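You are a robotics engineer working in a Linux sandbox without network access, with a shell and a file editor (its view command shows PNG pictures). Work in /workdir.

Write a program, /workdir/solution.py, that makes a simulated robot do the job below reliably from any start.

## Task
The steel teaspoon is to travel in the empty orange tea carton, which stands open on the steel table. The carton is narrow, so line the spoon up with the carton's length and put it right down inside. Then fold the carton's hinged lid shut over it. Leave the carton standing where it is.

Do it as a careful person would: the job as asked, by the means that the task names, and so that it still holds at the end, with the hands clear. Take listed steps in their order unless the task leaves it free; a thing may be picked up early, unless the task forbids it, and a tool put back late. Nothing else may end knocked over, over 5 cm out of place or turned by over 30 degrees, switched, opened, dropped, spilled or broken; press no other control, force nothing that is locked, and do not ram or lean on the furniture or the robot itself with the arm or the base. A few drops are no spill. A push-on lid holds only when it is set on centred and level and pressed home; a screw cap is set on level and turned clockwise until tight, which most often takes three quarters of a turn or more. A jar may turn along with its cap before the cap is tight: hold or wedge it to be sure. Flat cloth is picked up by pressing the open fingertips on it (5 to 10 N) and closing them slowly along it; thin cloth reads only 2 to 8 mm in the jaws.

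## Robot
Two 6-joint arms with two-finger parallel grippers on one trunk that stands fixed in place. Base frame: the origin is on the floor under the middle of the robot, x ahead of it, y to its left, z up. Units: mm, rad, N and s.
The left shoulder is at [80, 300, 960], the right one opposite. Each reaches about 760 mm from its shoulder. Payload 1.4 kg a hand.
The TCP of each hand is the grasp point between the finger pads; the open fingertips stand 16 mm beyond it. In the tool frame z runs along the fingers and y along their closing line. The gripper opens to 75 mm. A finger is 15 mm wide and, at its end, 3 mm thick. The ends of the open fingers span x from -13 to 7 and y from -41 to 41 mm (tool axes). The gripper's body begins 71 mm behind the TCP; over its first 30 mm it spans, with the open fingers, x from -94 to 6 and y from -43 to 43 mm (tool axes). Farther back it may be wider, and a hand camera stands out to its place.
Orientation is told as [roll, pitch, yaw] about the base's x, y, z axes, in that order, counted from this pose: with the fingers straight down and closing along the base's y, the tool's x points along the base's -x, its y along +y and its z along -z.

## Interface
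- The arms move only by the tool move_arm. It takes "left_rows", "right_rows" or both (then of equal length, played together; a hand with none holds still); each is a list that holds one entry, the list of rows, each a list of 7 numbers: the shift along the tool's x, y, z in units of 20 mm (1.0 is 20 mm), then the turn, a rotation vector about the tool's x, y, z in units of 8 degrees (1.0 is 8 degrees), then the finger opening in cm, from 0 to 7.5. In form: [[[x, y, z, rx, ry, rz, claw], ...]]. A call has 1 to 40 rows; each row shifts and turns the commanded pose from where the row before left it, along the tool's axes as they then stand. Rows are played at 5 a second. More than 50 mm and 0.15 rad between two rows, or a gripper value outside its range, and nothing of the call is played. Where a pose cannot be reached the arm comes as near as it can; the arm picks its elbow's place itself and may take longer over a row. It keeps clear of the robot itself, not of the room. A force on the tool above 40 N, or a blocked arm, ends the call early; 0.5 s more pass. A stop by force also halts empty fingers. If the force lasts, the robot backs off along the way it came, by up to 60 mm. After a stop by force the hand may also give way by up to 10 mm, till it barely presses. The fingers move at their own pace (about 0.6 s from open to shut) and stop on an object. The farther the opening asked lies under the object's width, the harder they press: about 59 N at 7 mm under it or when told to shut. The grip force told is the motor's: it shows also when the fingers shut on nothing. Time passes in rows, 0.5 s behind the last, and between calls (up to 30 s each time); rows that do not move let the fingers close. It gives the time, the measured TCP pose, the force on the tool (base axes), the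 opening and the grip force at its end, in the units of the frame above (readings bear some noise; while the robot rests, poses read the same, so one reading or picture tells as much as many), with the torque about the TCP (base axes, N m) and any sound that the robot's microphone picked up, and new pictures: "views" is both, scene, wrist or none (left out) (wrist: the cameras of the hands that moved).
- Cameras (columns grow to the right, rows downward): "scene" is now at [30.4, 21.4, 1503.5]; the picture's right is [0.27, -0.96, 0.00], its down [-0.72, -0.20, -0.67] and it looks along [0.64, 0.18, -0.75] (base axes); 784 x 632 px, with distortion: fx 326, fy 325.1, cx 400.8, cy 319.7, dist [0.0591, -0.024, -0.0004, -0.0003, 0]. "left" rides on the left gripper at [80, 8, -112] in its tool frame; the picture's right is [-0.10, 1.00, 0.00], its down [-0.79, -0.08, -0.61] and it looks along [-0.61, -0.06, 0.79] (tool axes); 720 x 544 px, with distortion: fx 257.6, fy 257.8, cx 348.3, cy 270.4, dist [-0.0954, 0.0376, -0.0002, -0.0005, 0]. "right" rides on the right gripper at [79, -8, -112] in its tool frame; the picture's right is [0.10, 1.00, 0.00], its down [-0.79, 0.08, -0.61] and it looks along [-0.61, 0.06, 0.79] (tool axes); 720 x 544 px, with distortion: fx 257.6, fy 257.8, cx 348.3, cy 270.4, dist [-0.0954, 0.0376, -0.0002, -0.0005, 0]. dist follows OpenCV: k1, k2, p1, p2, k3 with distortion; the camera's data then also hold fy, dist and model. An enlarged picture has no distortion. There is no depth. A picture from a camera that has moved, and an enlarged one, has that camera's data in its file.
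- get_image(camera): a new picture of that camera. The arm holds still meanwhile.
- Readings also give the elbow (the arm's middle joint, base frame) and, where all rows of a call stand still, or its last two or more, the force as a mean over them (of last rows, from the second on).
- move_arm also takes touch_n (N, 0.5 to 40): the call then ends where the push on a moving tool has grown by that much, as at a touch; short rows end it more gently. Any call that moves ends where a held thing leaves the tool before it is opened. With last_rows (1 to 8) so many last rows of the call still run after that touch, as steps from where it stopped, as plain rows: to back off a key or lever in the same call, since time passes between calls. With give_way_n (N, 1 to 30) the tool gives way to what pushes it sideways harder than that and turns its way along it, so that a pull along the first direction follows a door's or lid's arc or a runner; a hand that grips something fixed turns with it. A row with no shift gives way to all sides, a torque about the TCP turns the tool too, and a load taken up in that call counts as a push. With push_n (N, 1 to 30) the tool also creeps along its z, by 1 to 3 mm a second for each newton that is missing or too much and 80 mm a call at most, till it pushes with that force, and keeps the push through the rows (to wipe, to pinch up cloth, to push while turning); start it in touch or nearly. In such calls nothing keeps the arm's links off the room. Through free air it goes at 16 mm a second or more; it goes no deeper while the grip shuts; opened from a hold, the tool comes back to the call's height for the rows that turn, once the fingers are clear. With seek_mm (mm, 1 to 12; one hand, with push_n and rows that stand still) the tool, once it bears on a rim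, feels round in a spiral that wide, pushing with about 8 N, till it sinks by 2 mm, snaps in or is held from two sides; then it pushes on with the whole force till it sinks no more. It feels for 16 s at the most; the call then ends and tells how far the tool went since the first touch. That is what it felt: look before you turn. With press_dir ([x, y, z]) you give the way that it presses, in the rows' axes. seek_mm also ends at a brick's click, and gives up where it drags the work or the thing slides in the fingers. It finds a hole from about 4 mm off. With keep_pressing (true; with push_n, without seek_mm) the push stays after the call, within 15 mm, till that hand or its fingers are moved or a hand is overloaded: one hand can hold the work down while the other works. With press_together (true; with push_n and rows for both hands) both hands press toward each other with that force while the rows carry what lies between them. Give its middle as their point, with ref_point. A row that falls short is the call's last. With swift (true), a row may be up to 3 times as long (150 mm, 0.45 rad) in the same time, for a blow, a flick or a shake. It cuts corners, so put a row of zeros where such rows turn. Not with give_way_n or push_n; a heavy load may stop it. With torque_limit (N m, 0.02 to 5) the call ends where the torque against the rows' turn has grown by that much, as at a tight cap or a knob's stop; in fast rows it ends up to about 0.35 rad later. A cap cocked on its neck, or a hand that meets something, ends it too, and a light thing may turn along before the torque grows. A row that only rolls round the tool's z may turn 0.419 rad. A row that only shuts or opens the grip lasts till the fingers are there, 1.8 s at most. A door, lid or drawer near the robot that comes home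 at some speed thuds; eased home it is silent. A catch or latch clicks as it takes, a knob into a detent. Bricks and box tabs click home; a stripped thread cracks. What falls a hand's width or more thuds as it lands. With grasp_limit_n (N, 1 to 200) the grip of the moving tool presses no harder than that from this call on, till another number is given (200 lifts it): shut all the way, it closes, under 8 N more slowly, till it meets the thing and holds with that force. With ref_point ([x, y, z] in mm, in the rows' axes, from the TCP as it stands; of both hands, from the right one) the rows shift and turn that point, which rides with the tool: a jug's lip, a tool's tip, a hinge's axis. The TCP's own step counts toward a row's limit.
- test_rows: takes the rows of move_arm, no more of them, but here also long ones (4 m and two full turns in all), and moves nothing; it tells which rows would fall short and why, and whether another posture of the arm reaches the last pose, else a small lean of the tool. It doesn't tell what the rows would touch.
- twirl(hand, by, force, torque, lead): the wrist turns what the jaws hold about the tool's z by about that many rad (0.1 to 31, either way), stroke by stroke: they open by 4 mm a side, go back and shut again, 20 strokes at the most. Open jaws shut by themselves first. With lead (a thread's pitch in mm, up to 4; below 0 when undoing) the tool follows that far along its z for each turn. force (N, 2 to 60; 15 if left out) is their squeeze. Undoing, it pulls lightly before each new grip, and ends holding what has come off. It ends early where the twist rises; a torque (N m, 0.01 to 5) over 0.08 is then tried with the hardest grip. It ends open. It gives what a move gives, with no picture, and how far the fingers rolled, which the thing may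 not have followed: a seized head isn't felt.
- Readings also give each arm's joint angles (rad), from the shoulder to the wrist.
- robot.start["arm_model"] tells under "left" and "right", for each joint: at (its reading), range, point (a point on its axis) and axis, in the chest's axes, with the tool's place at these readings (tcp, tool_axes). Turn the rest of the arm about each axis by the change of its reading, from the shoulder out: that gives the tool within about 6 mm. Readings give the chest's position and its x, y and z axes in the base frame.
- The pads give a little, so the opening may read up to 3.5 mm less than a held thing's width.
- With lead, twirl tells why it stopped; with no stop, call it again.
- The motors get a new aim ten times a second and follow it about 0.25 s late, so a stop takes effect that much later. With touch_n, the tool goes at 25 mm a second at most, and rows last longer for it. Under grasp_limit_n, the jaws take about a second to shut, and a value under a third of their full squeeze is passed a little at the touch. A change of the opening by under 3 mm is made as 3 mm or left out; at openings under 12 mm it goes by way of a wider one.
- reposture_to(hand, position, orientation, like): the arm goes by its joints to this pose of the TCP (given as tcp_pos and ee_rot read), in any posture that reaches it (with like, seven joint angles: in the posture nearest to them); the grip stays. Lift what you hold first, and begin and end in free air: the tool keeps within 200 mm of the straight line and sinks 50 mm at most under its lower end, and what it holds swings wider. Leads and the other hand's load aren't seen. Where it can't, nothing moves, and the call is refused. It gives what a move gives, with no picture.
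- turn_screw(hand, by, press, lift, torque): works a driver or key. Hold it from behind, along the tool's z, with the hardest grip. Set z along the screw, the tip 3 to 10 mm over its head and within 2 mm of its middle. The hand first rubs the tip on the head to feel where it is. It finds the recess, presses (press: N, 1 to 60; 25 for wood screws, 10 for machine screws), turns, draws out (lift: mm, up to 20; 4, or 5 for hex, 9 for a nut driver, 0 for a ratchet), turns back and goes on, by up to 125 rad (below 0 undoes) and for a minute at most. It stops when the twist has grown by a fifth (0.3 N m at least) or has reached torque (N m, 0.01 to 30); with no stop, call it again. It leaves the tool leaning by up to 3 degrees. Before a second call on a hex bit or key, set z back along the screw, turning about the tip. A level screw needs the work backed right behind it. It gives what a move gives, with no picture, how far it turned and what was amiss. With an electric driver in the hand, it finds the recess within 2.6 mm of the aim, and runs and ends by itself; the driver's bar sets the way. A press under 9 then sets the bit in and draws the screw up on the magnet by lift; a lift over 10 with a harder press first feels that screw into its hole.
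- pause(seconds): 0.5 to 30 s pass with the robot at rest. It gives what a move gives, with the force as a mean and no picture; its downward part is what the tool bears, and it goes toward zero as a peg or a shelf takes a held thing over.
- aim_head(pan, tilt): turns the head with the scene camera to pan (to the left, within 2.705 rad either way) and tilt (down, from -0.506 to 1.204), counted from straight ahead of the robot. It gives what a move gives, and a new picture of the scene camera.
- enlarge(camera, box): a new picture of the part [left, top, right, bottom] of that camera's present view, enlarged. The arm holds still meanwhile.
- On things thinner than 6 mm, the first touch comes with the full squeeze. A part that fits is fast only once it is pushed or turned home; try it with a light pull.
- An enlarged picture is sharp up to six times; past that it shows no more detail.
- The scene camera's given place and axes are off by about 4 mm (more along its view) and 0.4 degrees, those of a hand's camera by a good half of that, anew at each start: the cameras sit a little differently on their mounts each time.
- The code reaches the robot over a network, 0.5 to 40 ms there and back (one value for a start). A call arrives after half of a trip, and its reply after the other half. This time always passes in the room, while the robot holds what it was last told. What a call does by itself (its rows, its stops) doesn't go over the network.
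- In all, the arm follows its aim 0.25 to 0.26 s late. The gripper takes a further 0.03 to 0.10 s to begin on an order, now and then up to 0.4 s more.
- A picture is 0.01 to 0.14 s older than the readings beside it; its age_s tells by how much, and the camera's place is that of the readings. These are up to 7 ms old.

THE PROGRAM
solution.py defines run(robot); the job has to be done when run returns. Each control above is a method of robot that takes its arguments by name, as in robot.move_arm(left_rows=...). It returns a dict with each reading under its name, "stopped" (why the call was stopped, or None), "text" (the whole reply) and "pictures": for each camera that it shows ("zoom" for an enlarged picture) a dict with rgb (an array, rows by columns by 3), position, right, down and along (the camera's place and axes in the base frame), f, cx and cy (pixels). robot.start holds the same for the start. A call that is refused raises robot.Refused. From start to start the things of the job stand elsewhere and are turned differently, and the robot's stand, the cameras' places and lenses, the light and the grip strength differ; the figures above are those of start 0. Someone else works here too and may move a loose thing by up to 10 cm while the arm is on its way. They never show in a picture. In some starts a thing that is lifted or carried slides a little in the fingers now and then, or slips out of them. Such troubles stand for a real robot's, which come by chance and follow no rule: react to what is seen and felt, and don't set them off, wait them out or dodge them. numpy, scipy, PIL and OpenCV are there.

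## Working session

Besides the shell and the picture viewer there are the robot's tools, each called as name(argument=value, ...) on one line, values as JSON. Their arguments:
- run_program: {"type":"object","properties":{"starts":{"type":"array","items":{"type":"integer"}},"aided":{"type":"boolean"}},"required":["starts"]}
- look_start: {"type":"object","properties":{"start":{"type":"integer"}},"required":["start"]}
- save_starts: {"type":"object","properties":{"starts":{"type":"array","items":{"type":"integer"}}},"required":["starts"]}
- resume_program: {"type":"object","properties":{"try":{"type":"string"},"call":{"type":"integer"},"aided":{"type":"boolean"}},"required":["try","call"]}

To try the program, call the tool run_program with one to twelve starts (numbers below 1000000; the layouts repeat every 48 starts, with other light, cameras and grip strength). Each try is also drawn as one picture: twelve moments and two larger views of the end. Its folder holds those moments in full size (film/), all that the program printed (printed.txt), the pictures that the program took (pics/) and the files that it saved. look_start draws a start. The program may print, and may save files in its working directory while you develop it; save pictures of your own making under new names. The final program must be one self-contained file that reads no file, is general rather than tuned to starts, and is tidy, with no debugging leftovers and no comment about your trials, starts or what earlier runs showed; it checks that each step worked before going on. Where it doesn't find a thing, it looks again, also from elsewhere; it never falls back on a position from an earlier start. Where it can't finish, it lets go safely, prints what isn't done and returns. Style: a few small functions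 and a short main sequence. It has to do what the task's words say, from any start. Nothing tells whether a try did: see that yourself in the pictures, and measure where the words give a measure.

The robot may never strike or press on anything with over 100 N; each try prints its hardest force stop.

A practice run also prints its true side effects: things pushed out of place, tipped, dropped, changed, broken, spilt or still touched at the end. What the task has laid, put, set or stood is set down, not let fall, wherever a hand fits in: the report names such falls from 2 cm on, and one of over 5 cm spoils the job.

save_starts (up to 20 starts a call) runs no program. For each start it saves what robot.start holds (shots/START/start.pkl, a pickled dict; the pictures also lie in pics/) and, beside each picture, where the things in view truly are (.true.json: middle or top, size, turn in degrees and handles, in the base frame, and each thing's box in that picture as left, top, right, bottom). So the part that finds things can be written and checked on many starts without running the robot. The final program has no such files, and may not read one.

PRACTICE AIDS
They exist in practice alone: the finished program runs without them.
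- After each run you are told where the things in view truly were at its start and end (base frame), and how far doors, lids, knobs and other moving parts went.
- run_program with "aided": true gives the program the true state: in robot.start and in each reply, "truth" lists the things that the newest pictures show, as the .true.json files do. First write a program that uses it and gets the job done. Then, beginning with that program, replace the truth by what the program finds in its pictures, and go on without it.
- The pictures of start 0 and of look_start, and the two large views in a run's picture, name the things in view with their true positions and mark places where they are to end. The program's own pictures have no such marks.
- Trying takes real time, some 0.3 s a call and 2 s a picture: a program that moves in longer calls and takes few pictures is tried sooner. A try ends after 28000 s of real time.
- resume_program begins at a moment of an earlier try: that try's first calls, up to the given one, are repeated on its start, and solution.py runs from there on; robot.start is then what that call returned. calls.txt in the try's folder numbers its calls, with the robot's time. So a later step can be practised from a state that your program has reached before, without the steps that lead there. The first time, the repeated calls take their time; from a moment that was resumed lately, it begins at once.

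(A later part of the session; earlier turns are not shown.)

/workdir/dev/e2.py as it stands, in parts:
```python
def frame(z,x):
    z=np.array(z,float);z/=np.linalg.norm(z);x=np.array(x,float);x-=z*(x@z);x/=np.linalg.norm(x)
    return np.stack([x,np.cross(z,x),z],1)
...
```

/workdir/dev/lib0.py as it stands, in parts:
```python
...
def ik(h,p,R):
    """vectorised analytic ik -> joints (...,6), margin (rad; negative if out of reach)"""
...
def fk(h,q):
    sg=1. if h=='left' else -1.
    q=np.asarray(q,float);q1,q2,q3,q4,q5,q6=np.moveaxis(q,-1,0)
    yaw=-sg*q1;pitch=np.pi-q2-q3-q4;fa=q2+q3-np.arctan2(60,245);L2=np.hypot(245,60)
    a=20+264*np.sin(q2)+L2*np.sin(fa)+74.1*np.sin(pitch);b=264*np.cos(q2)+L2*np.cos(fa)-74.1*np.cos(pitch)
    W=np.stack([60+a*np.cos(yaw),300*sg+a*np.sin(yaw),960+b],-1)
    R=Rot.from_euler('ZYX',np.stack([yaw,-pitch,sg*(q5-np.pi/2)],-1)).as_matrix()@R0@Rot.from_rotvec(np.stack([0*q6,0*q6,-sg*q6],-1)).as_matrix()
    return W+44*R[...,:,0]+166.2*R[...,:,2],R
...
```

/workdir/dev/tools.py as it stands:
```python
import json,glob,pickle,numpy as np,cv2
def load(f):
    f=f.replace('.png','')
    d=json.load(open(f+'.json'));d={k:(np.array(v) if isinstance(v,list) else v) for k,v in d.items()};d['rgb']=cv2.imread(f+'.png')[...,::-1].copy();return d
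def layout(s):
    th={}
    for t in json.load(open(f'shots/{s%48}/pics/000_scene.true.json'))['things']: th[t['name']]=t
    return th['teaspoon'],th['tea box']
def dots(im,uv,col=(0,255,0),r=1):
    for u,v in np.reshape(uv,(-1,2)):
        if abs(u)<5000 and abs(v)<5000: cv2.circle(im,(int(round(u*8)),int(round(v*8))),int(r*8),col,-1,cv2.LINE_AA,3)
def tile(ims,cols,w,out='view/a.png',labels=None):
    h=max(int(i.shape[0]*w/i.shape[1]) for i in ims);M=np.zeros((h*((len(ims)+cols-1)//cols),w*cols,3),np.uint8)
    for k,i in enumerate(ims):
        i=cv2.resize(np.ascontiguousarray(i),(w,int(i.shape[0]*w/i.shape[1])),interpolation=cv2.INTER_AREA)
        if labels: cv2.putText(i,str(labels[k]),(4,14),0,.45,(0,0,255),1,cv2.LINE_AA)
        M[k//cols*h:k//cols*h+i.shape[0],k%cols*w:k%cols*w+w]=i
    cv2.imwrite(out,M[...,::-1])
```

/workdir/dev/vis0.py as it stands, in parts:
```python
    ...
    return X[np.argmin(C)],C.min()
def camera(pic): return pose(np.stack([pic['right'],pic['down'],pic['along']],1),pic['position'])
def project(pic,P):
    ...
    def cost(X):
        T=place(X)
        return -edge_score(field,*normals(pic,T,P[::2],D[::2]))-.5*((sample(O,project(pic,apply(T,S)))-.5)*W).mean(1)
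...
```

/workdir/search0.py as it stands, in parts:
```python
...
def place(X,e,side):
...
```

View /workdir/view/a.png

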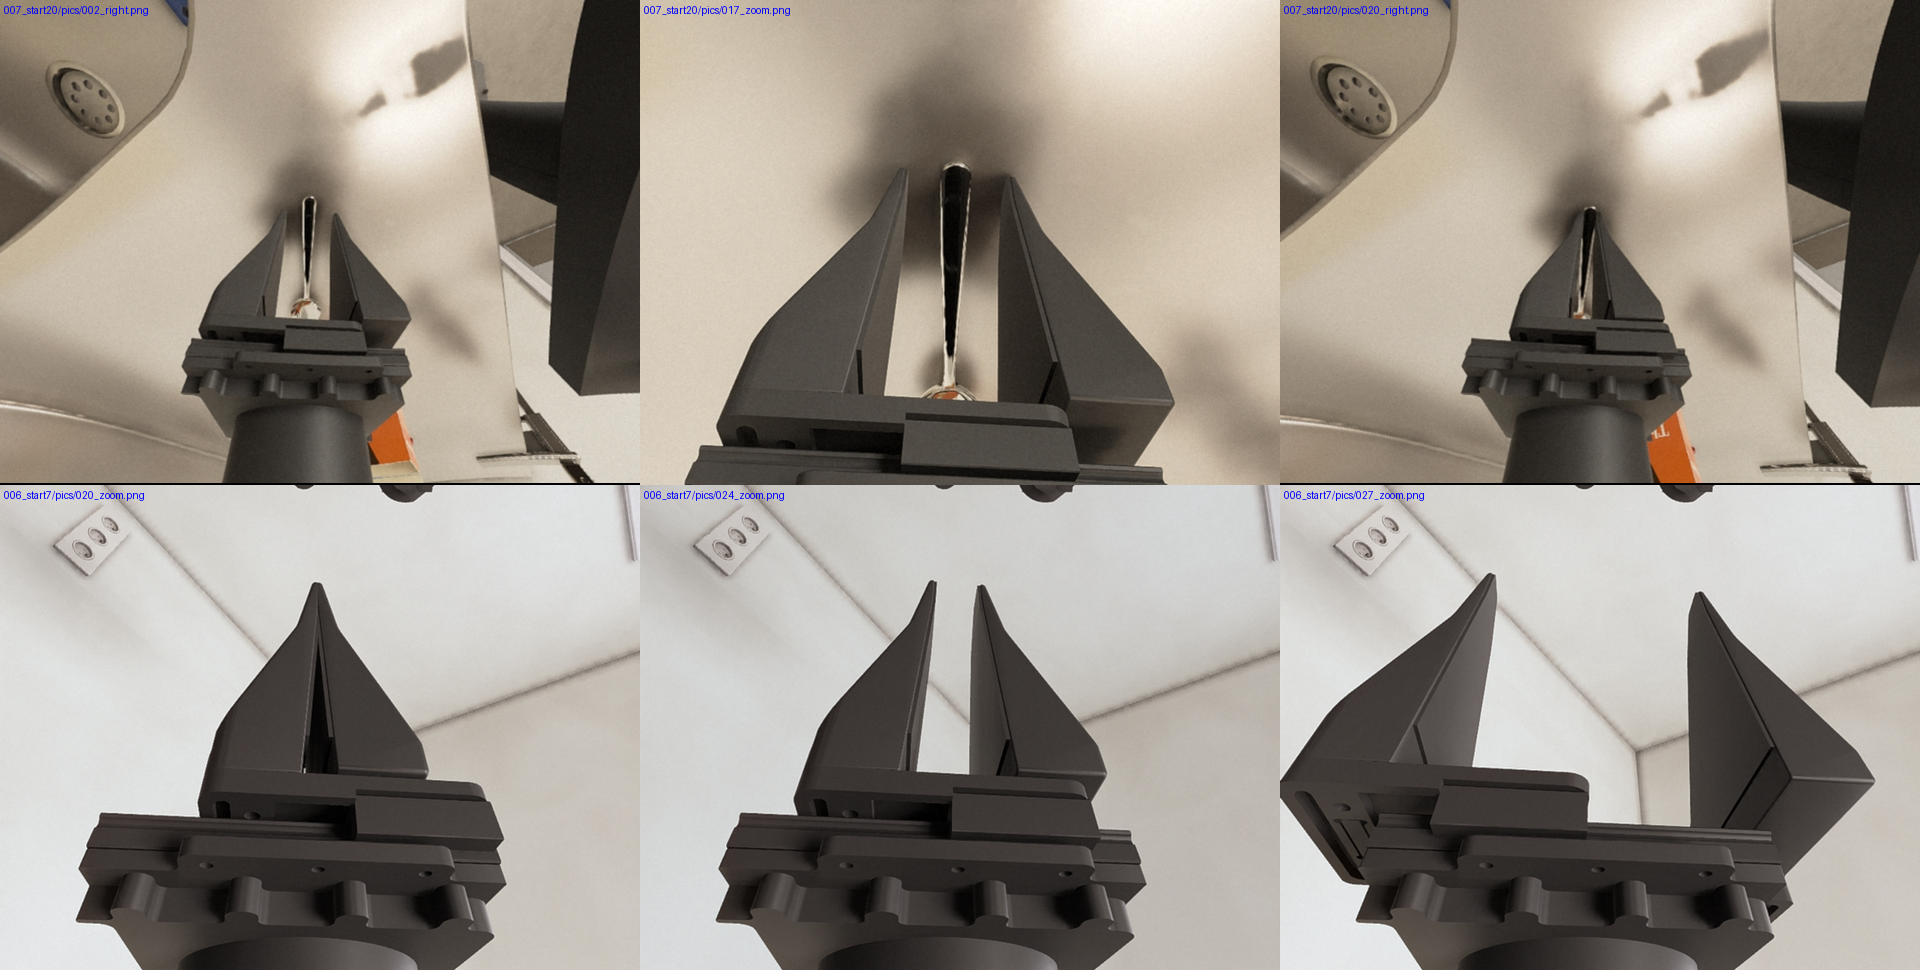

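```bash
cd /workdir && sort -n s0.txt s1.txt | cut -c1-170
```

```text
 0 |tl 52 +1-1 s-50 p19 a75 r-21|tr 46 -1-1 s-62 p32 a55 r-5|fl 4 +1+1 s-48 p108 a1 r58|fr 5 -1+1 s-32 p112 a1 r-69
 1 |tl 46 -1-1 s-62 p29 a55 r-15|tr 48 -1-1 s-62 p29 a60 r-22|fl 38 +1-1 s-62 p-47 a41 r-66|fr 27 -1+1 s-2 p87 a15 r-80
 2 |tl 35 -1-1 s-62 p-32 a37 r-41|tr 32 +1-1 s-56 p11 a32 r5|fl 2 +1+1 s-46 p110 a0 r-65|fr 34 +1-1 s-58 p10 a35 r5
 3 |tl 47 -1-1 s-62 p31 a57 r-10|tr 45 -1-1 s-59 p22 a48 r-11|fl 2 -1+1 s-51 p108 a0 r-56|fr 3 +1-1 s10 p-116 a1 r-73
 4 |tl 35 +1-1 s-62 p22 a37 r8|tr 106 |fl 16 +1+1 s-18 p106 a0 r62|fr 2 +1+1 s-60 p110 a0 r65
 5 |tl 25 -1+1 s-60 p-37 a24 r-11|tr 43 +1-1 s-57 p21 a49 r4|fl 30 +1-1 s-62 p-1 a29 r13|fr 25 +1+1 s8 p87 a23 r-69
 6 |tl 49 +1+1 s-62 p-18 a63 r1|tr 48 -1+1 s-48 p-20 a58 r-0|fl 38 -1-1 s-62 p-55 a41 r66|fr 40 +1+1 s-62 p-107 a43 r-3
 7 |tl 24 -1+1 s-62 p-31 a23 r-11|tr 36 +1-1 s-62 p14 a37 r7|fl 32 -1-1 s-42 p-26 a33 r-8|fr 20 +1+1 s-7 p95 a2 r-64
 8 |tl 52 -1+1 s-62 p-11 a71 r8|tr 45 -1-1 s-60 p30 a52 r-2|fl 14 -1+1 s-31 p99 a0 r-47|fr 2 -1+1 s-38 p113 a0 r-66
 9 |tl 35 -1-1 s-60 p-19 a36 r-32|tr 40 +1-1 s-62 p24 a44 r13|fl 37 -1-1 s-62 p-17 a37 r-34|fr 34 +1+1 s-4 p81 a32 r74
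10 |tl 52 +1-1 s-62 p-40 a75 r-45|tr 38 -1-1 s-62 p15 a40 r-11|fl 45 +1+1 s-62 p-129 a53 r80|fr 2 -1+1 s-54 p113 a0 r-65
11 |tl 43 +1+1 s-62 p-13 a49 r2|tr 51 -1-1 s-55 p30 a60 r-2|fl 31 +1+1 s-60 p76 a1 r-52|fr 2 -1+1 s-25 p110 a0 r-40
12 |tl 48 -1-1 s-52 p22 a59 r-13|tr 33 -1-1 s-62 p6 a34 r-15|fl 39 +1+1 s-62 p-98 a43 r77|fr 3 -1+1 s-50 p107 a0 r-69
13 |tl 36 +1-1 s-61 p-13 a38 r32|tr 39 -1-1 s-62 p-39 a43 r-76|fl 35 -1-1 s-59 p-0 a36 r-17|fr 2 +1+1 s-39 p108 a0 r-58
14 |tl 37 +1-1 s-62 p-40 a39 r52|tr 48 +1-1 s-62 p22 a60 r66|fl 28 -1+1 s-35 p103 a0 r55|fr 48 +1-1 s-62 p18 a60 r72
15 |tl 30 +1-1 s-46 p-18 a30 r8|tr 45 +1-1 s-61 p18 a54 r25|fl 29 +1-1 s-58 p-14 a29 r7|fr 2 +1+1 s-17 p113 a0 r64
16 |tl 33 -1-1 s-62 p-22 a34 r-25|tr 36 +1-1 s-62 p10 a38 r2|fl 32 +1-1 s-62 p2 a31 r12|fr 32 -1+1 s-62 p-61 a32 r-1
17 |tl 44 +1-1 s-62 p35 a52 r-1|tr 119 |fl 29 +1+1 s-33 p93 a0 r65|fr 115 
18 |tl 31 +1+1 s-62 p-24 a32 r13|tr 36 -1-1 s-62 p-23 a39 r-41|fl 33 -1-1 s-62 p8 a31 r-7|fr 38 +1-1 s-62 p-4 a40 r31
19 |tl 32 +1-1 s-62 p6 a30 r14|tr 45 +1-1 s-49 p23 a53 r0|fl 38 +1-1 s-61 p2 a41 r21|fr 2 +1-1 s0 p130 a0 r25
20 |tl 40 -1-1 s-53 p15 a44 r-11|tr 31 -1-1 s-55 p5 a31 r-8|fl 2 -1+1 s-32 p102 a0 r-65|fr 22 -1+1 s-58 p107 a0 r-79
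21 |tl 44 +1-1 s-62 p34 a52 r1|tr 107 |fl 20 +1+1 s1 p93 a18 r73|fr 2 +1+1 s-9 p111 a0 r72
22 |tl 27 +1+1 s-57 p-40 a24 r12|tr 44 +1-1 s-62 p3 a51 r49|fl 33 +1+1 s-62 p-53 a32 r15|fr 43 -1-1 s-62 p-16 a50 r-70
23 |tl 35 -1-1 s-62 p-24 a34 r-24|tr 41 +1-1 s-62 p29 a46 r6|fl 34 -1-1 s-62 p-22 a36 r-26|fr 21 +1+1 s0 p92 a19 r76
24 |tl 32 +1-1 s-62 p8 a31 r5|tr 58 -1-1 s-62 p-40 a75 r76|fl 30 -1+1 s-62 p-60 a30 r-3|fr 52 +1+1 s-62 p-129 a75 r69
25 |tl 38 +1-1 s-60 p17 a42 r2|tr 74 |fl 24 +1+1 s-38 p103 a0 r69|fr 2 +1+1 s-34 p111 a0 r57
26 |tl 31 +1+1 s-49 p-40 a31 r14|tr 35 +1-1 s-61 p-4 a35 r25|fl 32 -1-1 s-62 p10 a31 r-9|fr 38 -1-1 s-62 p-22 a41 r-34
27 |tl 34 +1-1 s-62 p20 a35 r4|tr 41 +1-1 s-62 p24 a36 r7|fl 34 +1-1 s-62 p14 a31 r9|fr 2 +1+1 s-18 p101 a0 r-68
28 |tl 38 -1-1 s-62 p19 a39 r-4|tr 42 +1-1 s-62 p-13 a48 r57|fl 39 +1-1 s-62 p-47 a42 r52|fr 43 +1-1 s-62 p-29 a49 r78
29 |tl 38 +1-1 s-62 p-32 a41 r44|tr 31 -1+1 s-57 p-38 a31 r-13|fl 2 -1+1 s-29 p103 a0 r51|fr 36 +1-1 s-54 p-2 a38 r9
30 |tl 52 +1-1 s-49 p-40 a75 r-33|tr 43 -1-1 s-61 p20 a49 r-12|fl 41 -1+1 s-62 p-119 a46 r-80|fr 39 +1+1 s-62 p-82 a43 r78
31 |tl 27 -1+1 s-62 p-36 a26 r-13|tr 40 -1-1 s-62 p-40 a44 r-80|fl 32 -1-1 s-49 p-19 a33 r-18|fr 11 +1+1 s-4 p116 a9 r72
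32 |tl 27 -1+1 s-61 p-32 a26 r-13|tr 38 -1-1 s-62 p-40 a41 r-65|fl 30 -1-1 s-62 p-3 a29 r-16|fr 15 +1+1 s-4 p112 a7 r80
33 |tl 46 -1-1 s-62 p15 a44 r-13|tr 37 +1-1 s-62 p-40 a39 r54|fl 3 -1+1 s-29 p106 a0 r-73|fr 4 -1+1 s-17 p116 a1 r64
34 |tl 76 |tr 37 -1-1 s-58 p19 a40 r-3|fl 3 -1+1 s-35 p101 a0 r-46|fr 23 -1+1 s-54 p108 a0 r-67
35 |tl 26 -1+1 s-60 p-37 a25 r-10|tr 44 +1-1 s-62 p9 a51 r9|fl 29 +1-1 s-56 p-6 a29 r10|fr 37 +1-1 s-62 p16 a40 r7
36 |tl 27 +1+1 s-62 p-40 a26 r12|tr 39 -1-1 s-62 p-27 a43 r-54|fl 29 -1-1 s-62 p-1 a28 r-15|fr 40 -1-1 s-62 p-40 a45 r-80
37 |tl 36 -1-1 s-62 p22 a38 r-6|tr 38 +1-1 s-62 p-40 a41 r67|fl 2 -1+1 s-62 p115 a0 r-67|fr 2 -1+1 s-62 p108 a0 r64
38 |tl 25 -1+1 s-60 p-39 a24 r-10|tr 150 |fl 31 -1+1 s-58 p-48 a30 r-21|fr 147 
39 |tl 37 -1-1 s-62 p12 a40 r-23|tr 41 -1-1 s-62 p-18 a46 r-59|fl 2 -1+1 s-19 p114 a0 r69|fr 5 +1+1 s-58 p104 a3 r-54
40 |tl 34 +1-1 s-62 p-12 a34 r26|tr 50 +1-1 s-62 p26 a66 r21|fl 28 +1-1 s-62 p2 a27 r8|fr 5 +1+1 s-29 p116 a3 r68
41 |tl 35 +1-1 s-62 p11 a37 r5|tr 52 -1-1 s-49 p22 a75 r-2|fl 36 -1+1 s-59 p-85 a39 r14|fr 2 -1+1 s-56 p109 a0 r-59
42 |tl 148 |tr 130 |fl 2 +1+1 s-15 p116 a0 r60|fr 2 -1+1 s-1 p112 a0 r-68
43 |tl 40 -1-1 s-46 p-3 a42 r-3|tr 33 +1-1 s-62 p-22 a33 r26|fl 31 -1-1 s-62 p9 a31 r-3|fr 37 +1-1 s-62 p-10 a29 r23
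44 |tl 35 +1-1 s-60 p10 a31 r12|tr 42 +1-1 s-52 p18 a47 r2|fl 2 +1+1 s-61 p106 a0 r-66|fr 2 +1+1 s-28 p109 a0 r64
45 |tl 36 -1-1 s-62 p-2 a37 r-24|tr 39 -1-1 s-62 p-40 a43 r-73|fl 37 +1-1 s-62 p-13 a39 r34|fr 3 +1+1 s-40 p105 a0 r-63
46 |tl 38 -1-1 s-62 p-33 a41 r-46|tr 47 +1-1 s-62 p31 a58 r27|fl 36 -1-1 s-62 p-19 a38 r-38|fr 47 +1-1 s-62 p26 a58 r43
47 |tl 38 +1-1 s-62 p-26 a41 r51|tr 39 -1-1 s-62 p-40 a43 r-73|fl 39 -1-1 s-62 p3 a42 r-29|fr 2 +1+1 s-36 p119 a0 r-46
```

```bash
mkdir -p /workdir/src && cd /workdir && cat > src/a_geo.py <<'EOF'
"""Put the teaspoon down inside the open tea carton and fold the carton's lid shut.

Lengths are in mm and angles in degrees. A pose is a 4 x 4 matrix, or a stack of them.
The carton's frame lies in the middle of its bottom, x along its length, the hinge at +y.
The spoon's frame lies under its middle, x toward the bowl.
"""
from types import SimpleNamespace

import cv2
import numpy as np
from numpy.linalg import inv, norm
from scipy.optimize import least_squares
from scipy.spatial.transform import Rotation

TABLE = 904.0                       # height of the table top
RIM, FLOOR = 100.0, 4.0             # the carton's rim and inner floor, above the table
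LID_OPEN = 105.0
PARKED = np.array([0, -14, 74, 80, 0, 0.0])
WIDE, NARROW, LOOSE, SHUT = 40.0, 22.0, 16.0, 0.0       # finger openings
RANDOM = np.random.default_rng(0)


class Setback(Exception):
    """A step did not work out."""


# ---------------------------------------------------------------- poses and searching

def cos(angle):
    return np.cos(np.radians(angle))


def sin(angle):
    return np.sin(np.radians(angle))


def atan(y, x):
    return np.degrees(np.arctan2(y, x))


def over(value):
    return np.maximum(value, 0)


def pose(axes=np.eye(3), place=(0, 0, 0)):
    T = np.zeros(np.broadcast_shapes(np.shape(axes)[:-2], np.shape(place)[:-1]) + (4, 4))
    T[..., :3, :3], T[..., :3, 3], T[..., 3, 3] = axes, place, 1
    return T


def shift(x=0, y=0, z=0):
    return pose(place=np.stack(np.broadcast_arrays(x, y, z), -1))


def turn(axis, angle):
    i, j = {'x': (1, 2), 'y': (2, 0), 'z': (0, 1)}[axis]
    T, c, s = shift(np.zeros(np.shape(angle))), cos(angle), sin(angle)
    T[..., i, i], T[..., i, j], T[..., j, i], T[..., j, j] = c, -s, s, c
    return T


def twist(v):
    """The pose of a shift and a rotation vector."""
    return pose(Rotation.from_rotvec(v[..., 3:6], degrees=True).as_matrix(), v[..., :3])


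def step(A, B):
    """The shift and the rotation vector from pose A to pose B, in A's axes."""
    T = inv(A) @ B
    return np.concatenate([T[..., :3, 3], Rotation.from_matrix(T[..., :3, :3]).as_rotvec(degrees=True)], -1)


def on_table(x, y, yaw):
    return shift(x, y, TABLE) @ turn('z', yaw)


def levelled(T):
    return on_table(T[0, 3], T[1, 3], atan(T[1, 0], T[0, 0]))


def apply(T, points):
    return points @ np.swapaxes(T[..., :3, :3], -1, -2) + T[..., None, :3, 3]


def apart(A, B):
    """How far the ends of a thing move from pose A to pose B."""
    ends = np.array([[70.0, 0, 0], [-70, 0, 0]])
    return norm(apply(A, ends) - apply(B, ends), axis=-1).max(-1)


def trace(corners, spacing):
    """Points along a line through these corners, and the line's direction at each."""
    points, ways = [], []
    for a, b in zip(np.array(corners[:-1], float), np.array(corners[1:], float)):
        n = max(1, round(norm(b - a) / spacing))
        points += [a + (b - a) * (k + 0.5) / n for k in range(n)]
        ways += [(b - a) / norm(b - a)] * n
    return np.array(points), np.array(ways)


def evolve(cost, low, high, first=800, rounds=25, size=120):
    """Differential evolution: the best parameters within the bounds, and their cost."""
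    X = RANDOM.uniform(low, high, (first, len(low)))
    C = cost(X)
    for _ in range(rounds):
        best = np.argsort(C)[:30]
        X, C = X[best], C[best]
        a, b, c = RANDOM.integers(0, [[12], [30], [30]], (3, size))
        new = np.clip(X[a] + RANDOM.uniform(0.2, 1, (size, 1)) * (X[b] - X[c]), low, high)
        X, C = np.vstack([X, new]), np.r_[C, cost(new)]
    return X[C.argmin()], C.min()


# ---------------------------------------------------------------- shapes

SPOON_X = np.array([-70, -68.5, -65, -50, -30, -10, 10, 20, 24, 28, 34, 43, 52, 60, 66, 69, 70])
SPOON_Y = np.array([0, 3.2, 4.6, 4.5, 4.1, 3.1, 2.1, 2.4, 4, 9, 12.8, 14.6, 13.7, 10.7, 6.3, 3, 0])


def spoon_height(x):
    return np.interp(x, [-70, -50, -30, -10, 10, 20, 28, 45, 70], [2, 1.3, 3.3, 7.2, 12, 12, 9.5, 8, 9.5])


SPOON_SIDE = np.stack([SPOON_X, SPOON_Y, spoon_height(SPOON_X)], 1)
SPOON_OUTLINE = trace(np.vstack([SPOON_SIDE, SPOON_SIDE[-2::-1] * [1, -1, 1]]), 2.5)
SPOON_POINTS = np.vstack([trace(SPOON_SIDE[[0, 4, 6, 9]] * [1, 0, 1], 7)[0], SPOON_SIDE[[0, -1]],
                          SPOON_SIDE[9:15], SPOON_SIDE[9:15] * [1, -1, 1], [[45, 0, 0], [58, 0, 3]]])


def carton_faces(lid):
    """Four walls, the lid and its tab: a corner and two sides, whose cross product points outward."""
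    corner, (x, y, z) = np.array([-75, -29, 0.0]), np.diag([150, 58, RIM])
    hinge, up = corner + y + z + [0, 0, 0.5], np.array([0, -cos(lid), sin(lid)])
    return np.array([[corner, x, z], [corner + y, z, x], [corner, z, y], [corner + x, y, z],
                     [hinge, 58 * up, x], [hinge + 58 * up + [46, 0, 0], 11 * up, [70, 0, 0]]])


def carton_points(lid):
    """Points along the carton's rim, its upright edges and the outline of its lid."""
    *_, (hinge, up, x), (root, tab, wide) = carton_faces(lid)
    ends = [(-75, 29), (-75, -29), (75, -29), (75, 29)]
    return np.vstack([trace([(*end, RIM) for end in ends + ends[:1]], 6)[0],
                      trace([hinge, hinge + up, root + tab, root + tab + wide, hinge + up + x, hinge + x], 8)[0],
                      [(*end, z) for end in ends for z in range(20, 101, 16)], [hinge + up, hinge + up + x]])


def carton_distance(points, lid):
    """From points in the carton's frame to its walls and lid."""
    x, y, z = np.moveaxis(points, -1, 0)
    dx, dy = abs(x) - 74, abs(y) - 28
    ring = np.hypot(over(dx), over(dy)) + over(-np.maximum(dx, dy))
    along, off = (29 - y) * cos(lid) + (z - RIM) * sin(lid), (y - 29) * sin(lid) + (z - RIM) * cos(lid)
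    return np.minimum(np.hypot(ring, over(z - RIM)), np.sqrt(over(dx)**2 + over(abs(along - 30) - 30)**2 + off**2)) - 1


def hand_distance(points, opening):
    """From points in the tool's frame to the fingers, the gripper's body and the wrist."""
    x, y, z, most = points[..., 0], abs(points[..., 1]), points[..., 2], np.maximum
    back = most(np.minimum(0.95 * z - 19, 2.2 * z + 25), -94)
    outer = opening / 2 + np.minimum(most(5.4 - 0.18 * z, 2 - 0.42 * z), 24)
    finger = most(most(abs(z + 28) - 44, most(x - 6, 0.7 * (back - x))), most(opening / 2 - y, 0.93 * (y - outer)))
    body = most(most(abs(x + 44) - 50, y - 43), abs(z + 78) - 15)
    wrist = most(np.hypot(x + 44, y) - np.where(z > -145, 31, 45), abs(z + 190) - 100)
    return np.minimum(np.minimum(finger, body), wrist)


def hand_balls(opening):
    """Balls (x, y, z, radius) at the corners of the hand, the four at the fingertips first."""
    w = opening / 2
    half = [(6, w + 2.5, 16, 0), (-4, w + 2.5, 16, 0), (6, w + 4.5, 4, 0), (-16, w + 4.5, 4, 0),
            (6, w + 7.5, -13, 0), (-31, w + 7.5, -13, 0), (6, w + 24, -51, 0), (-94, w + 24, -51, 0),
            (6, 43, -71, 0), (-94, 43, -71, 0), (-94, 43, -90, 0), (85, 8, -121, 21), (50, 8, -121, 12),
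            (15, 8, -121, 12), (-44, 0, -166, 48), (-44, 0, -210, 45)]
    return np.array([(x, side * y, z, r) for x, y, z, r in half for side in (1, -1)])


# ---------------------------------------------------------------- kinematics

UPPER_ARM, FOREARM, FOREARM_SET = 264.0, np.hypot(245, 60), atan(60, 245)


def links(shoulder, q):
    """Poses of the elbow, the wrist and the tool for joint angles q."""
    yaw, lift, bend, pitch, side, roll = np.moveaxis(q, -1, 0)
    elbow = shift(*shoulder) @ turn('z', yaw) @ shift(20) @ turn('y', lift) @ shift(z=UPPER_ARM)
    wrist = elbow @ turn('y', bend) @ shift(-60, 0, 245)
    tool = wrist @ turn('y', pitch) @ shift(z=74.1) @ turn('x', side) @ turn('z', roll) @ shift(44, 0, 166.2)
    return elbow, wrist, tool


def joint_angles(shoulder, T):
    """Joint angles for a tool pose; out of reach, the elbow's angle runs past its limit."""
    centre = (T @ [-44, 0, -166.2, 1])[..., :3] - shoulder
    yaw = atan(centre[..., 1], centre[..., 0])
    z = (turn('z', -yaw) @ T)[..., :3, 2]
    down, side = 180 - atan(z[..., 0], -z[..., 2]), atan(-z[..., 1], np.hypot(z[..., 0], z[..., 2]))
    x = (turn('x', -side) @ turn('y', -down) @ turn('z', -yaw) @ T)[..., :3, 0]
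    out, up = norm(centre[..., :2], axis=-1) - 20 - 74.1 * sin(down), centre[..., 2] - 74.1 * cos(down)
    c = (out**2 + up**2 - UPPER_ARM**2 - FOREARM**2) / (2 * UPPER_ARM * FOREARM)
    bend = np.degrees(np.arccos(np.clip(c, -1, 1)))
    lift = atan(out, up) - atan(FOREARM * sin(bend), UPPER_ARM + FOREARM * cos(bend))
    bend = bend + FOREARM_SET
    return np.stack([yaw, lift, bend - 100 * over(c - 1), down - lift - bend, side, atan(x[..., 1], x[..., 0])], -1)
EOF
cat > t.py <<'EOF'
import sys;sys.path.insert(0,'dev')
import lib0
exec(open('src/a_geo.py').read())
q=RANDOM.uniform([-60,-20,25,-85,-70,-115],[60,80,150,85,70,115],(2000,6))
for h,sg in (('left',1),('right',-1)):
    sh=np.array([60,300*sg,960.])
    T=links(sh,q)[2]
    qq,m=lib0.ik(h,T[:,:3,3],T[:,:3,:3])
    q2=joint_angles(sh,T);ok=abs(q2-q).max(1)<1e-6
    print(ok.mean(), np.degrees(qq[0]).round(2),q[0].round(2))
    p,R=lib0.fk(h,qq);print(abs(p-T[:,:3,3]).max(1)[ok].max())
print(links(np.array([60,300,960.]),PARKED)[2].round(2), len(carton_points(105)),len(SPOON_POINTS))
EOF
python t.py
```

```text
0.959 [-16.44   6.98  30.12 277.81  46.14 -94.93] [ 16.44   6.98  30.12 -82.19  43.86  94.93]
4.547473508864641e-13
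0.959 [ 16.44   6.98  30.12 277.81 133.86  94.93] [ 16.44   6.98  30.12 -82.19  43.86  94.93]
4.547473508864641e-13
[[-7.70000e-01  0.00000e+00  6.40000e-01  3.19060e+02]
 [ 0.00000e+00  1.00000e+00  0.00000e+00  3.00000e+02]
 [-6.40000e-01  0.00000e+00 -7.70000e-01  1.17826e+03]
 [ 0.00000e+00  0.00000e+00  0.00000e+00  1.00000e+00]] 129 31
```

```bash
cd /workdir && cat > src/b_vis.py <<'EOF'


# ---------------------------------------------------------------- pictures

GRID = np.stack(np.meshgrid(np.arange(200, 900, 2.0), np.arange(-560, 560, 2.0), TABLE + 5, indexing='ij'), -1)[:, :, 0]


def camera(pic):
    return pose(np.stack([pic['right'], pic['down'], pic['along']], 1), pic['position'])


def project(pic, points):
    local = apply(inv(camera(pic)), points)
    x, y = np.moveaxis(np.clip(local[..., :2] / np.maximum(local[..., 2:], 1e-3), -2.5, 2.5), -1, 0)
    k1, k2, p1, p2, k3 = pic.get('dist', np.zeros(5))
    r = x * x + y * y
    gain = 1 + r * (k1 + r * (k2 + r * k3))
    x, y = x * gain + 2 * p1 * x * y + p2 * (r + 2 * x * x), y * gain + p1 * (r + 2 * y * y) + 2 * p2 * x * y
    return np.stack([pic['f'] * x + pic['cx'], pic.get('fy', pic['f']) * y + pic['cy']], -1)


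def sample(image, pixels):
    flat = pixels.reshape(-1, pixels.shape[-2], 2).astype(np.float32)
    return cv2.remap(image, flat, None, cv2.INTER_LINEAR).reshape(pixels.shape[:-1] + image.shape[2:])


def blur(image, sigma):
    return cv2.GaussianBlur(image.astype(np.float32), (0, 0), sigma)


def tones(pic):
    """Log brightness, with the colours stressed."""
    light = np.log(blur(pic['rgb'], 0.8) + 25)
    return 2 * light - light.mean(2, keepdims=True)


def orange(pic):
    r, g, b = np.moveaxis(blur(pic['rgb'], 1), -1, 0)
    total = r + g + b + 30
    return np.clip((r - g) / total * 10 - 0.8, 0, 1) * np.clip((g - b) / total * 25, 0, 1)


def edge_field(pic, sigma):
    """Strength and doubled direction of the edges."""
    gx, gy = (cv2.Sobel(tones(pic), -1, *order, scale=1 / 8) for order in ((1, 0), (0, 1)))
    xx, xy, yy = (gx * gx).mean(2), (gx * gy).mean(2), (gy * gy).mean(2)
    return blur(np.stack([xx - yy, 2 * xy], -1) / (xx + yy + 0.012**2)[..., None], sigma)


def behind_carton(eye, points, lid):
    """Which points the carton hides from the eye, all in the carton's frame."""
    hidden, ray = np.zeros(points.shape[:-1], bool), points - eye
    for corner, a, b in carton_faces(lid):
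        t = ((corner - eye) @ np.cross(a, b)) / (ray @ np.cross(a, b) + 1e-9)
        hit = eye + t[..., None] * ray - corner
        inside = (abs(hit @ a / (a @ a) - 0.5) < 0.5) & (abs(hit @ b / (b @ b) - 0.5) < 0.5)
        hidden |= inside & (t > 0) & ((1 - t) * norm(ray, axis=-1) > 1.5)
    return hidden


def in_sight(pic, points, carton=None):
    """Which points lie in the picture, hidden neither by the camera's own hand nor by the carton."""
    pixels, eye = project(pic, points), pic['position']
    seen = ((pixels > 4) & (pixels < np.array(pic['rgb'].shape[1::-1]) - 4)).all(-1)
    if 'tool' in pic:
        local, start = apply(inv(pic['tool']), points), apply(inv(pic['tool']), eye[None])
        length = norm(local - start, axis=-1, keepdims=True)
        for way in range(50, 170, 5):
            seen &= hand_distance(start + (local - start) * np.minimum(way, length - 8) / length, pic['opening']) > 2
    if carton is not None:
        seen &= ~behind_carton(apply(inv(carton), eye[None])[0], apply(inv(carton), points), LID_OPEN)
    return seen


def normals(pic, T, points, ways):
    pixels = project(pic, apply(T, points))
    along = project(pic, apply(T, points + ways)) - pixels
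    return pixels, along[..., ::-1] * [-1, 1] / (norm(along, axis=-1, keepdims=True) + 1e-9)


def edge_match(pic, field, T, points, ways):
    """How well the picture's edges run along a model's, at each of its points."""
    pixels, across = normals(pic, T, points, ways)
    f, u, v = sample(field, pixels), across[..., 0], across[..., 1]
    return f[..., 0] * (u * u - v * v) + f[..., 1] * 2 * u * v


def snap(pic, place, x, span, points, ways, reach):
    """Pull the pose place(x) onto the edges within reach pixels; also tells which points have met one."""
    pixels, across = normals(pic, place(x), points, ways)
    image, offsets = tones(pic), np.arange(-reach - 1, reach + 1.1, 0.5)
    line = pixels[:, None] + across[:, None] * offsets[:, None]
    profile = sum(sample(image, line + k * across[:, None, ::-1] * [1, -1]) for k in (-2, 0, 2)) / 3
    slope = norm(profile[:, 2:] - profile[:, :-2], axis=-1) / 3**0.5
    left, mid, right, offsets = slope[:, :-2], slope[:, 1:-1], slope[:, 2:], offsets[2:-2]
    peaks = (mid >= left) & (mid >= right)
    best = np.arange(len(points)), (peaks * mid / (mid + 0.02) * np.exp(-0.5 * (offsets / reach)**2)).argmax(1)
    fine = 0.25 * np.clip((left - right) / (left - 2 * mid + right - 1e-9), -1, 1)
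    found = pixels + across * (offsets + fine)[best][:, None]
    weight = (peaks * np.clip(mid / 0.012 - 0.3, 0, 1))[best]

    def miss(x):
        return ((project(pic, apply(place(x), points)) - found) * across).sum(1)

    x = least_squares(lambda x: np.r_[miss(x) * weight, x / span], x, loss='cauchy',
                      f_scale=max(0.7, reach / 4), x_scale=span, max_nfev=8).x
    return x, weight * (abs(miss(x)) < 1.3)


# ---------------------------------------------------------------- seeing the carton

def carton_look(pic, T, lid):
    """The carton's visible edges, and spots on its faces with +1 for orange outside and -1 for inside."""
    eye, edges, spots, signs = apply(inv(T), pic['position'][None])[0], {}, [], []
    patch = np.stack(np.meshgrid(*[np.linspace(0.06, 0.94, 7)] * 2), -1).reshape(-1, 2)
    for k, (corner, a, b) in enumerate(carton_faces(lid)):
        outside = (eye - corner) @ np.cross(a, b) > 0
        for start, way in ((corner, a), (corner, b), (corner + a, b), (corner + b, a)):
            if outside or min(start[2], start[2] + way[2]) >= RIM:
                edges[tuple(np.round(start / 2 + way / 4))] = trace([start, start + way], 4)
        if k < 5:
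            spots.append(corner + patch @ [a, b])
            signs.append(np.full(len(patch), 1 if outside else -1))
    (points, ways), spots = map(np.vstack, zip(*edges.values())), np.vstack(spots)
    a, b = (in_sight(pic, apply(T, p)) & ~behind_carton(eye, p, lid) for p in (points, spots))
    return points[a], ways[a], spots[b], np.concatenate(signs)[b]


def carton_mismatch(pic):
    """A function that rates carton poses against the picture, lower being better."""
    field, colour = edge_field(pic, 2.5), blur(orange(pic), 2)

    def mismatch(T, points, ways, spots, signs):
        if min(len(points), len(spots)) < 40:
            return np.zeros(T.shape[:-2])
        paint = (sample(colour, project(pic, apply(T, spots))) - 0.5) * signs
        return -edge_match(pic, field, T, points[::2], ways[::2]).mean(-1) - 0.5 * paint.mean(-1)
    return mismatch


def fit_carton(pic, place, span, lid=LID_OPEN):
    """The carton's pose place(x) with x within the span, and the share of its edges that were found."""
    mismatch, look = carton_mismatch(pic), carton_look(pic, place(0 * span), lid)
    x, _ = evolve(lambda X: mismatch(place(X), *look), -span, span, 1500, 16)
    for reach in (6, 4, 3, 2):
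        points, ways, _, _ = carton_look(pic, place(x), lid)
        if len(points) < 40:
            return place(x), 0.0
        x, met = snap(pic, place, x, span, points, ways, reach)
    return place(x), met.mean()


def guess_carton(pic):
    """The carton's rough pose anywhere on the table, found round the largest orange patch."""
    patch = blur(sample(orange(pic), project(pic, GRID + [0, 0, 45])), 20)
    x, y, _ = GRID[np.unravel_index(patch.argmax(), patch.shape)]
    mismatch, tries = carton_mismatch(pic), []
    for yaw in range(0, 360, 20):
        look = carton_look(pic, on_table(x, y, yaw), LID_OPEN)
        tries.append(evolve(lambda X: mismatch(on_table(*X.T), *look),
                            [x - 90, y - 90, yaw - 12], [x + 90, y + 90, yaw + 12], 800, 8))
    return on_table(*min(tries, key=lambda found: found[1])[0])


def lid_angle(pic, carton):
    mismatch, angles = carton_mismatch(pic), np.arange(0, LID_OPEN + 1, 1.5)
    return angles[np.argmin([mismatch(carton, *carton_look(pic, carton, lid)) for lid in angles])]


# ---------------------------------------------------------------- seeing the spoon and the fingers

def roughness(pic, carton):
    """Top view of the table: 0 where it is bare, 1 at edges and things, and 0.5 where it is not seen."""
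    light = np.log(pic['rgb'].mean(2) + 25)
    detail = sample(blur(abs(blur(light, 0.7) - blur(light, 1.6)), 0.7), project(pic, GRID))
    seen = in_sight(pic, GRID, carton)
    grain = np.percentile(detail[seen], 25) if seen.any() else 0
    return np.where(seen, 1 - np.exp(-(over(detail - grain) / (2.5 * grain + 0.003))**2), 0.5).astype(np.float32)


def guess_spoons(rough, count):
    """Poses of the most spoon-like marks in the top view."""
    cells, yaws = np.stack(np.meshgrid(*[np.arange(-100, 101, 2.0)] * 2, indexing='ij'), -1), range(0, 360, 6)
    scores = []
    for yaw in yaws:
        x, y = np.moveaxis(cells @ turn('z', yaw)[:2, :2], -1, 0)
        off = np.maximum(abs(y) - np.interp(x, SPOON_X, SPOON_Y), abs(x) - 70)
        on, round_it = off < 1, abs(off - 19) < 7
        scores.append(cv2.filter2D(rough, -1, on / on.sum() - round_it / round_it.sum()))
    best, yaw = np.max(scores, 0), np.array(yaws)[np.argmax(scores, 0)]
    for _ in range(count):
        cell = np.unravel_index(best.argmax(), best.shape)
        yield on_table(*GRID[cell][:2], yaw[cell])
        best[norm(GRID - GRID[cell], axis=-1) < 70] = -1


def fit_spoon(pic, place, span, carton=None):
    """The spoon's pose place(x) with x within the span, and the share of its outline that was found."""
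    field, x = edge_field(pic, 2), 0 * span

    def outline(x):
        seen = in_sight(pic, apply(place(x), SPOON_OUTLINE[0]), carton)
        return SPOON_OUTLINE[0][seen], SPOON_OUTLINE[1][seen]

    def mismatch(X):
        match = edge_match(pic, field, place(X), points, ways)
        return -np.average(match, axis=-1, weights=1 + 4 * abs(ways[:, 1]))

    for reach in (4, 3, 2):
        points, ways = outline(x)
        if len(points) < 30:
            return place(x), 0.0
        if reach == 4:
            x, _ = evolve(mismatch, -span, span, 4000, 16)
            points, ways = outline(x)
        x, met = snap(pic, place, x, span, points, ways, reach)
    return place(x), np.average(met, weights=1 + 4 * abs(ways[:, 1]))
EOF
cat > t.py <<'EOF'
import sys,time;sys.path.insert(0,'dev')
from tools import *
exec(open('src/a_geo.py').read()+open('src/b_vis.py').read())
for s in range(int(sys.argv[1]),52,2):
    pic=load(f'shots/{s}/pics/000_scene');sp,b=layout(s);t=time.time()
    T=guess_carton(pic);G=on_table(*b['centre'][:2],b['yaw']);d=step(G,T)
    print(s,d[[0,1,5]].round(0),round(time.time()-t,1),end=' | ')
EOF
python t.py 0 & python t.py 1 > s1.txt; wait; echo; cat s1.txt
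```

```text
0 [-3. -5. -2.] 1.2 | 2 [-1.  4. -1.] 1.2 | 4 [-7. -1.  0.] 1.1 | 6 [ 4. -1.  0.] 1.3 | 8 [-9. -2. -1.] 1.2 | 10 [ 4. -1. -0.] 1.2 | 12 [-1.  8. -1.] 1.4 | 14 [ 8. -5.  4.] 1.1 | 16 [ 1. -1. -1.] 1.1 | 18 [-1. -3. -0.] 1.3 | 20 [-7.  2.  1.] 1.2 | 22 [-2. -7.  0.] 1.1 | 24 [5. 5. 0.] 1.2 | 26 [-0.  1. -0.] 1.2 | 28 [ 8. -3. -0.] 1.2 | 30 [-9. -4. -1.] 1.3 | 32 [-2. -1. -0.] 1.2 | 34 [ 2. -4. -0.] 1.1 | 36 [ 3.  5. -0.] 1.2 | 38 [-58. -16.  72.] 1.2 | 40 [8. 1. 0.] 1.2 | 42 [-5.  3.  2.] 1.3 | 44 [-2. -3. -0.] 1.2 | 46 [-7. -1.  0.] 1.1 | 48 [ 2. -3.  0.] 1.3 | 50 [ 7.  1. -1.] 1.3 | 
1 [-3. -1. -1.] 1.3 | 3 [-4.  9. -1.] 1.3 | 5 [ 6.  2. -1.] 1.4 | 7 [ 3. -2.  0.] 1.4 | 9 [ 5. -2.  0.] 1.3 | 11 [-6. -2. -1.] 1.3 | 13 [2. 0. 1.] 1.3 | 15 [ 2. -2.  1.] 1.2 | 17 [ 3. -4.  1.] 1.3 | 19 [ 4. -3. -1.] 1.4 | 21 [-0.  0.  2.] 1.3 | 23 [-2.  0. -1.] 1.2 | 25 [8. 6. 1.] 1.2 | 27 [ 2. 11.  0.] 1.3 | 29 [  3. -10.   0.] 1.3 | 31 [-12.  -2.   1.] 1.2 | 33 [7. 1. 0.] 1.1 | 35 [ 4. -1.  1.] 1.2 | 37 [-0.  4. -0.] 1.3 | 39 [ 0. -3. -0.] 1.2 | 41 [2. 1. 2.] 1.3 | 43 [-3.  6.  1.] 1.4 | 45 [4. 2. 2.] 1.3 | 47 [ 3. -4.  5.] 1.2 | 49 [-6.  4. -2.] 1.2 | 51 [ 7. -2. -2.] 1.1 | 
```

```bash
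cd /workdir && cat > t.py <<'EOF'
import sys,time,pickle;sys.path.insert(0,'dev')
from tools import *
exec(open('src/a_geo.py').read()+open('src/b_vis.py').read())
def reading(r,h): return pose(Rotation.from_euler('xyz',r[h+'_ee_rot']).as_matrix()@np.diag([-1,1,-1]),r[h+'_tcp_pos'])
def model(w):
    L=[]
    for s in (1,-1):
        L.append([(6,s*(w/2+t),z) for t,z in ((2.5,16),(7.5,-13),(15.5,-32),(21,-45),(24,-51))])
        L.append([(x,s*w/2,z) for x,z in ((-4,16),(-31,-13),(-50,-32))])
        L.append([(6,s*w/2,z) for z in (16,-50)])
        L.append([(-4,s*w/2,16),(-4,s*(w/2+2.5),16)])
    return L
ims=[]
for s in (3,5):
    st=pickle.load(open(f'shots/{s}/start.pkl','rb'))
    for h in ('left','right'):
        pic=st['pictures'][h];T=reading(st,h)
        im=cv2.resize((255*(pic['rgb'][200:420,220:500]/255.)**.6).astype(np.uint8),None,fx=4,fy=4,interpolation=cv2.INTER_CUBIC)
        for l in model(st[h+'_grip_width']):
            uv=project(pic,apply(T,trace(l,2)[0]));dots(im,(uv-[220,200]+.5)*4-.5,r=1.2)
        ims.append(im)
print(pic.keys(),st.keys())
tile(ims,2,900)
EOF
python t.py
```

```text
dict_keys(['position', 'right', 'down', 'along', 'f', 'cx', 'cy', 'fy', 'dist', 'model', 'age_s', 'rgb']) dict_keys(['stopped', 'text', 'time_s', 'left_tcp_pos', 'left_ee_rot', 'left_contact_force', 'left_torque', 'left_grip_width', 'left_gripper_force', 'left_joint angles', 'left_elbow', 'right_tcp_pos', 'right_ee_rot', 'right_contact_force', 'right_torque', 'right_grip_width', 'right_gripper_force', 'right_joint angles', 'right_elbow', 'chest position', 'chest axes', 'head pan, tilt', 'pictures', 'arm_model'])
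```

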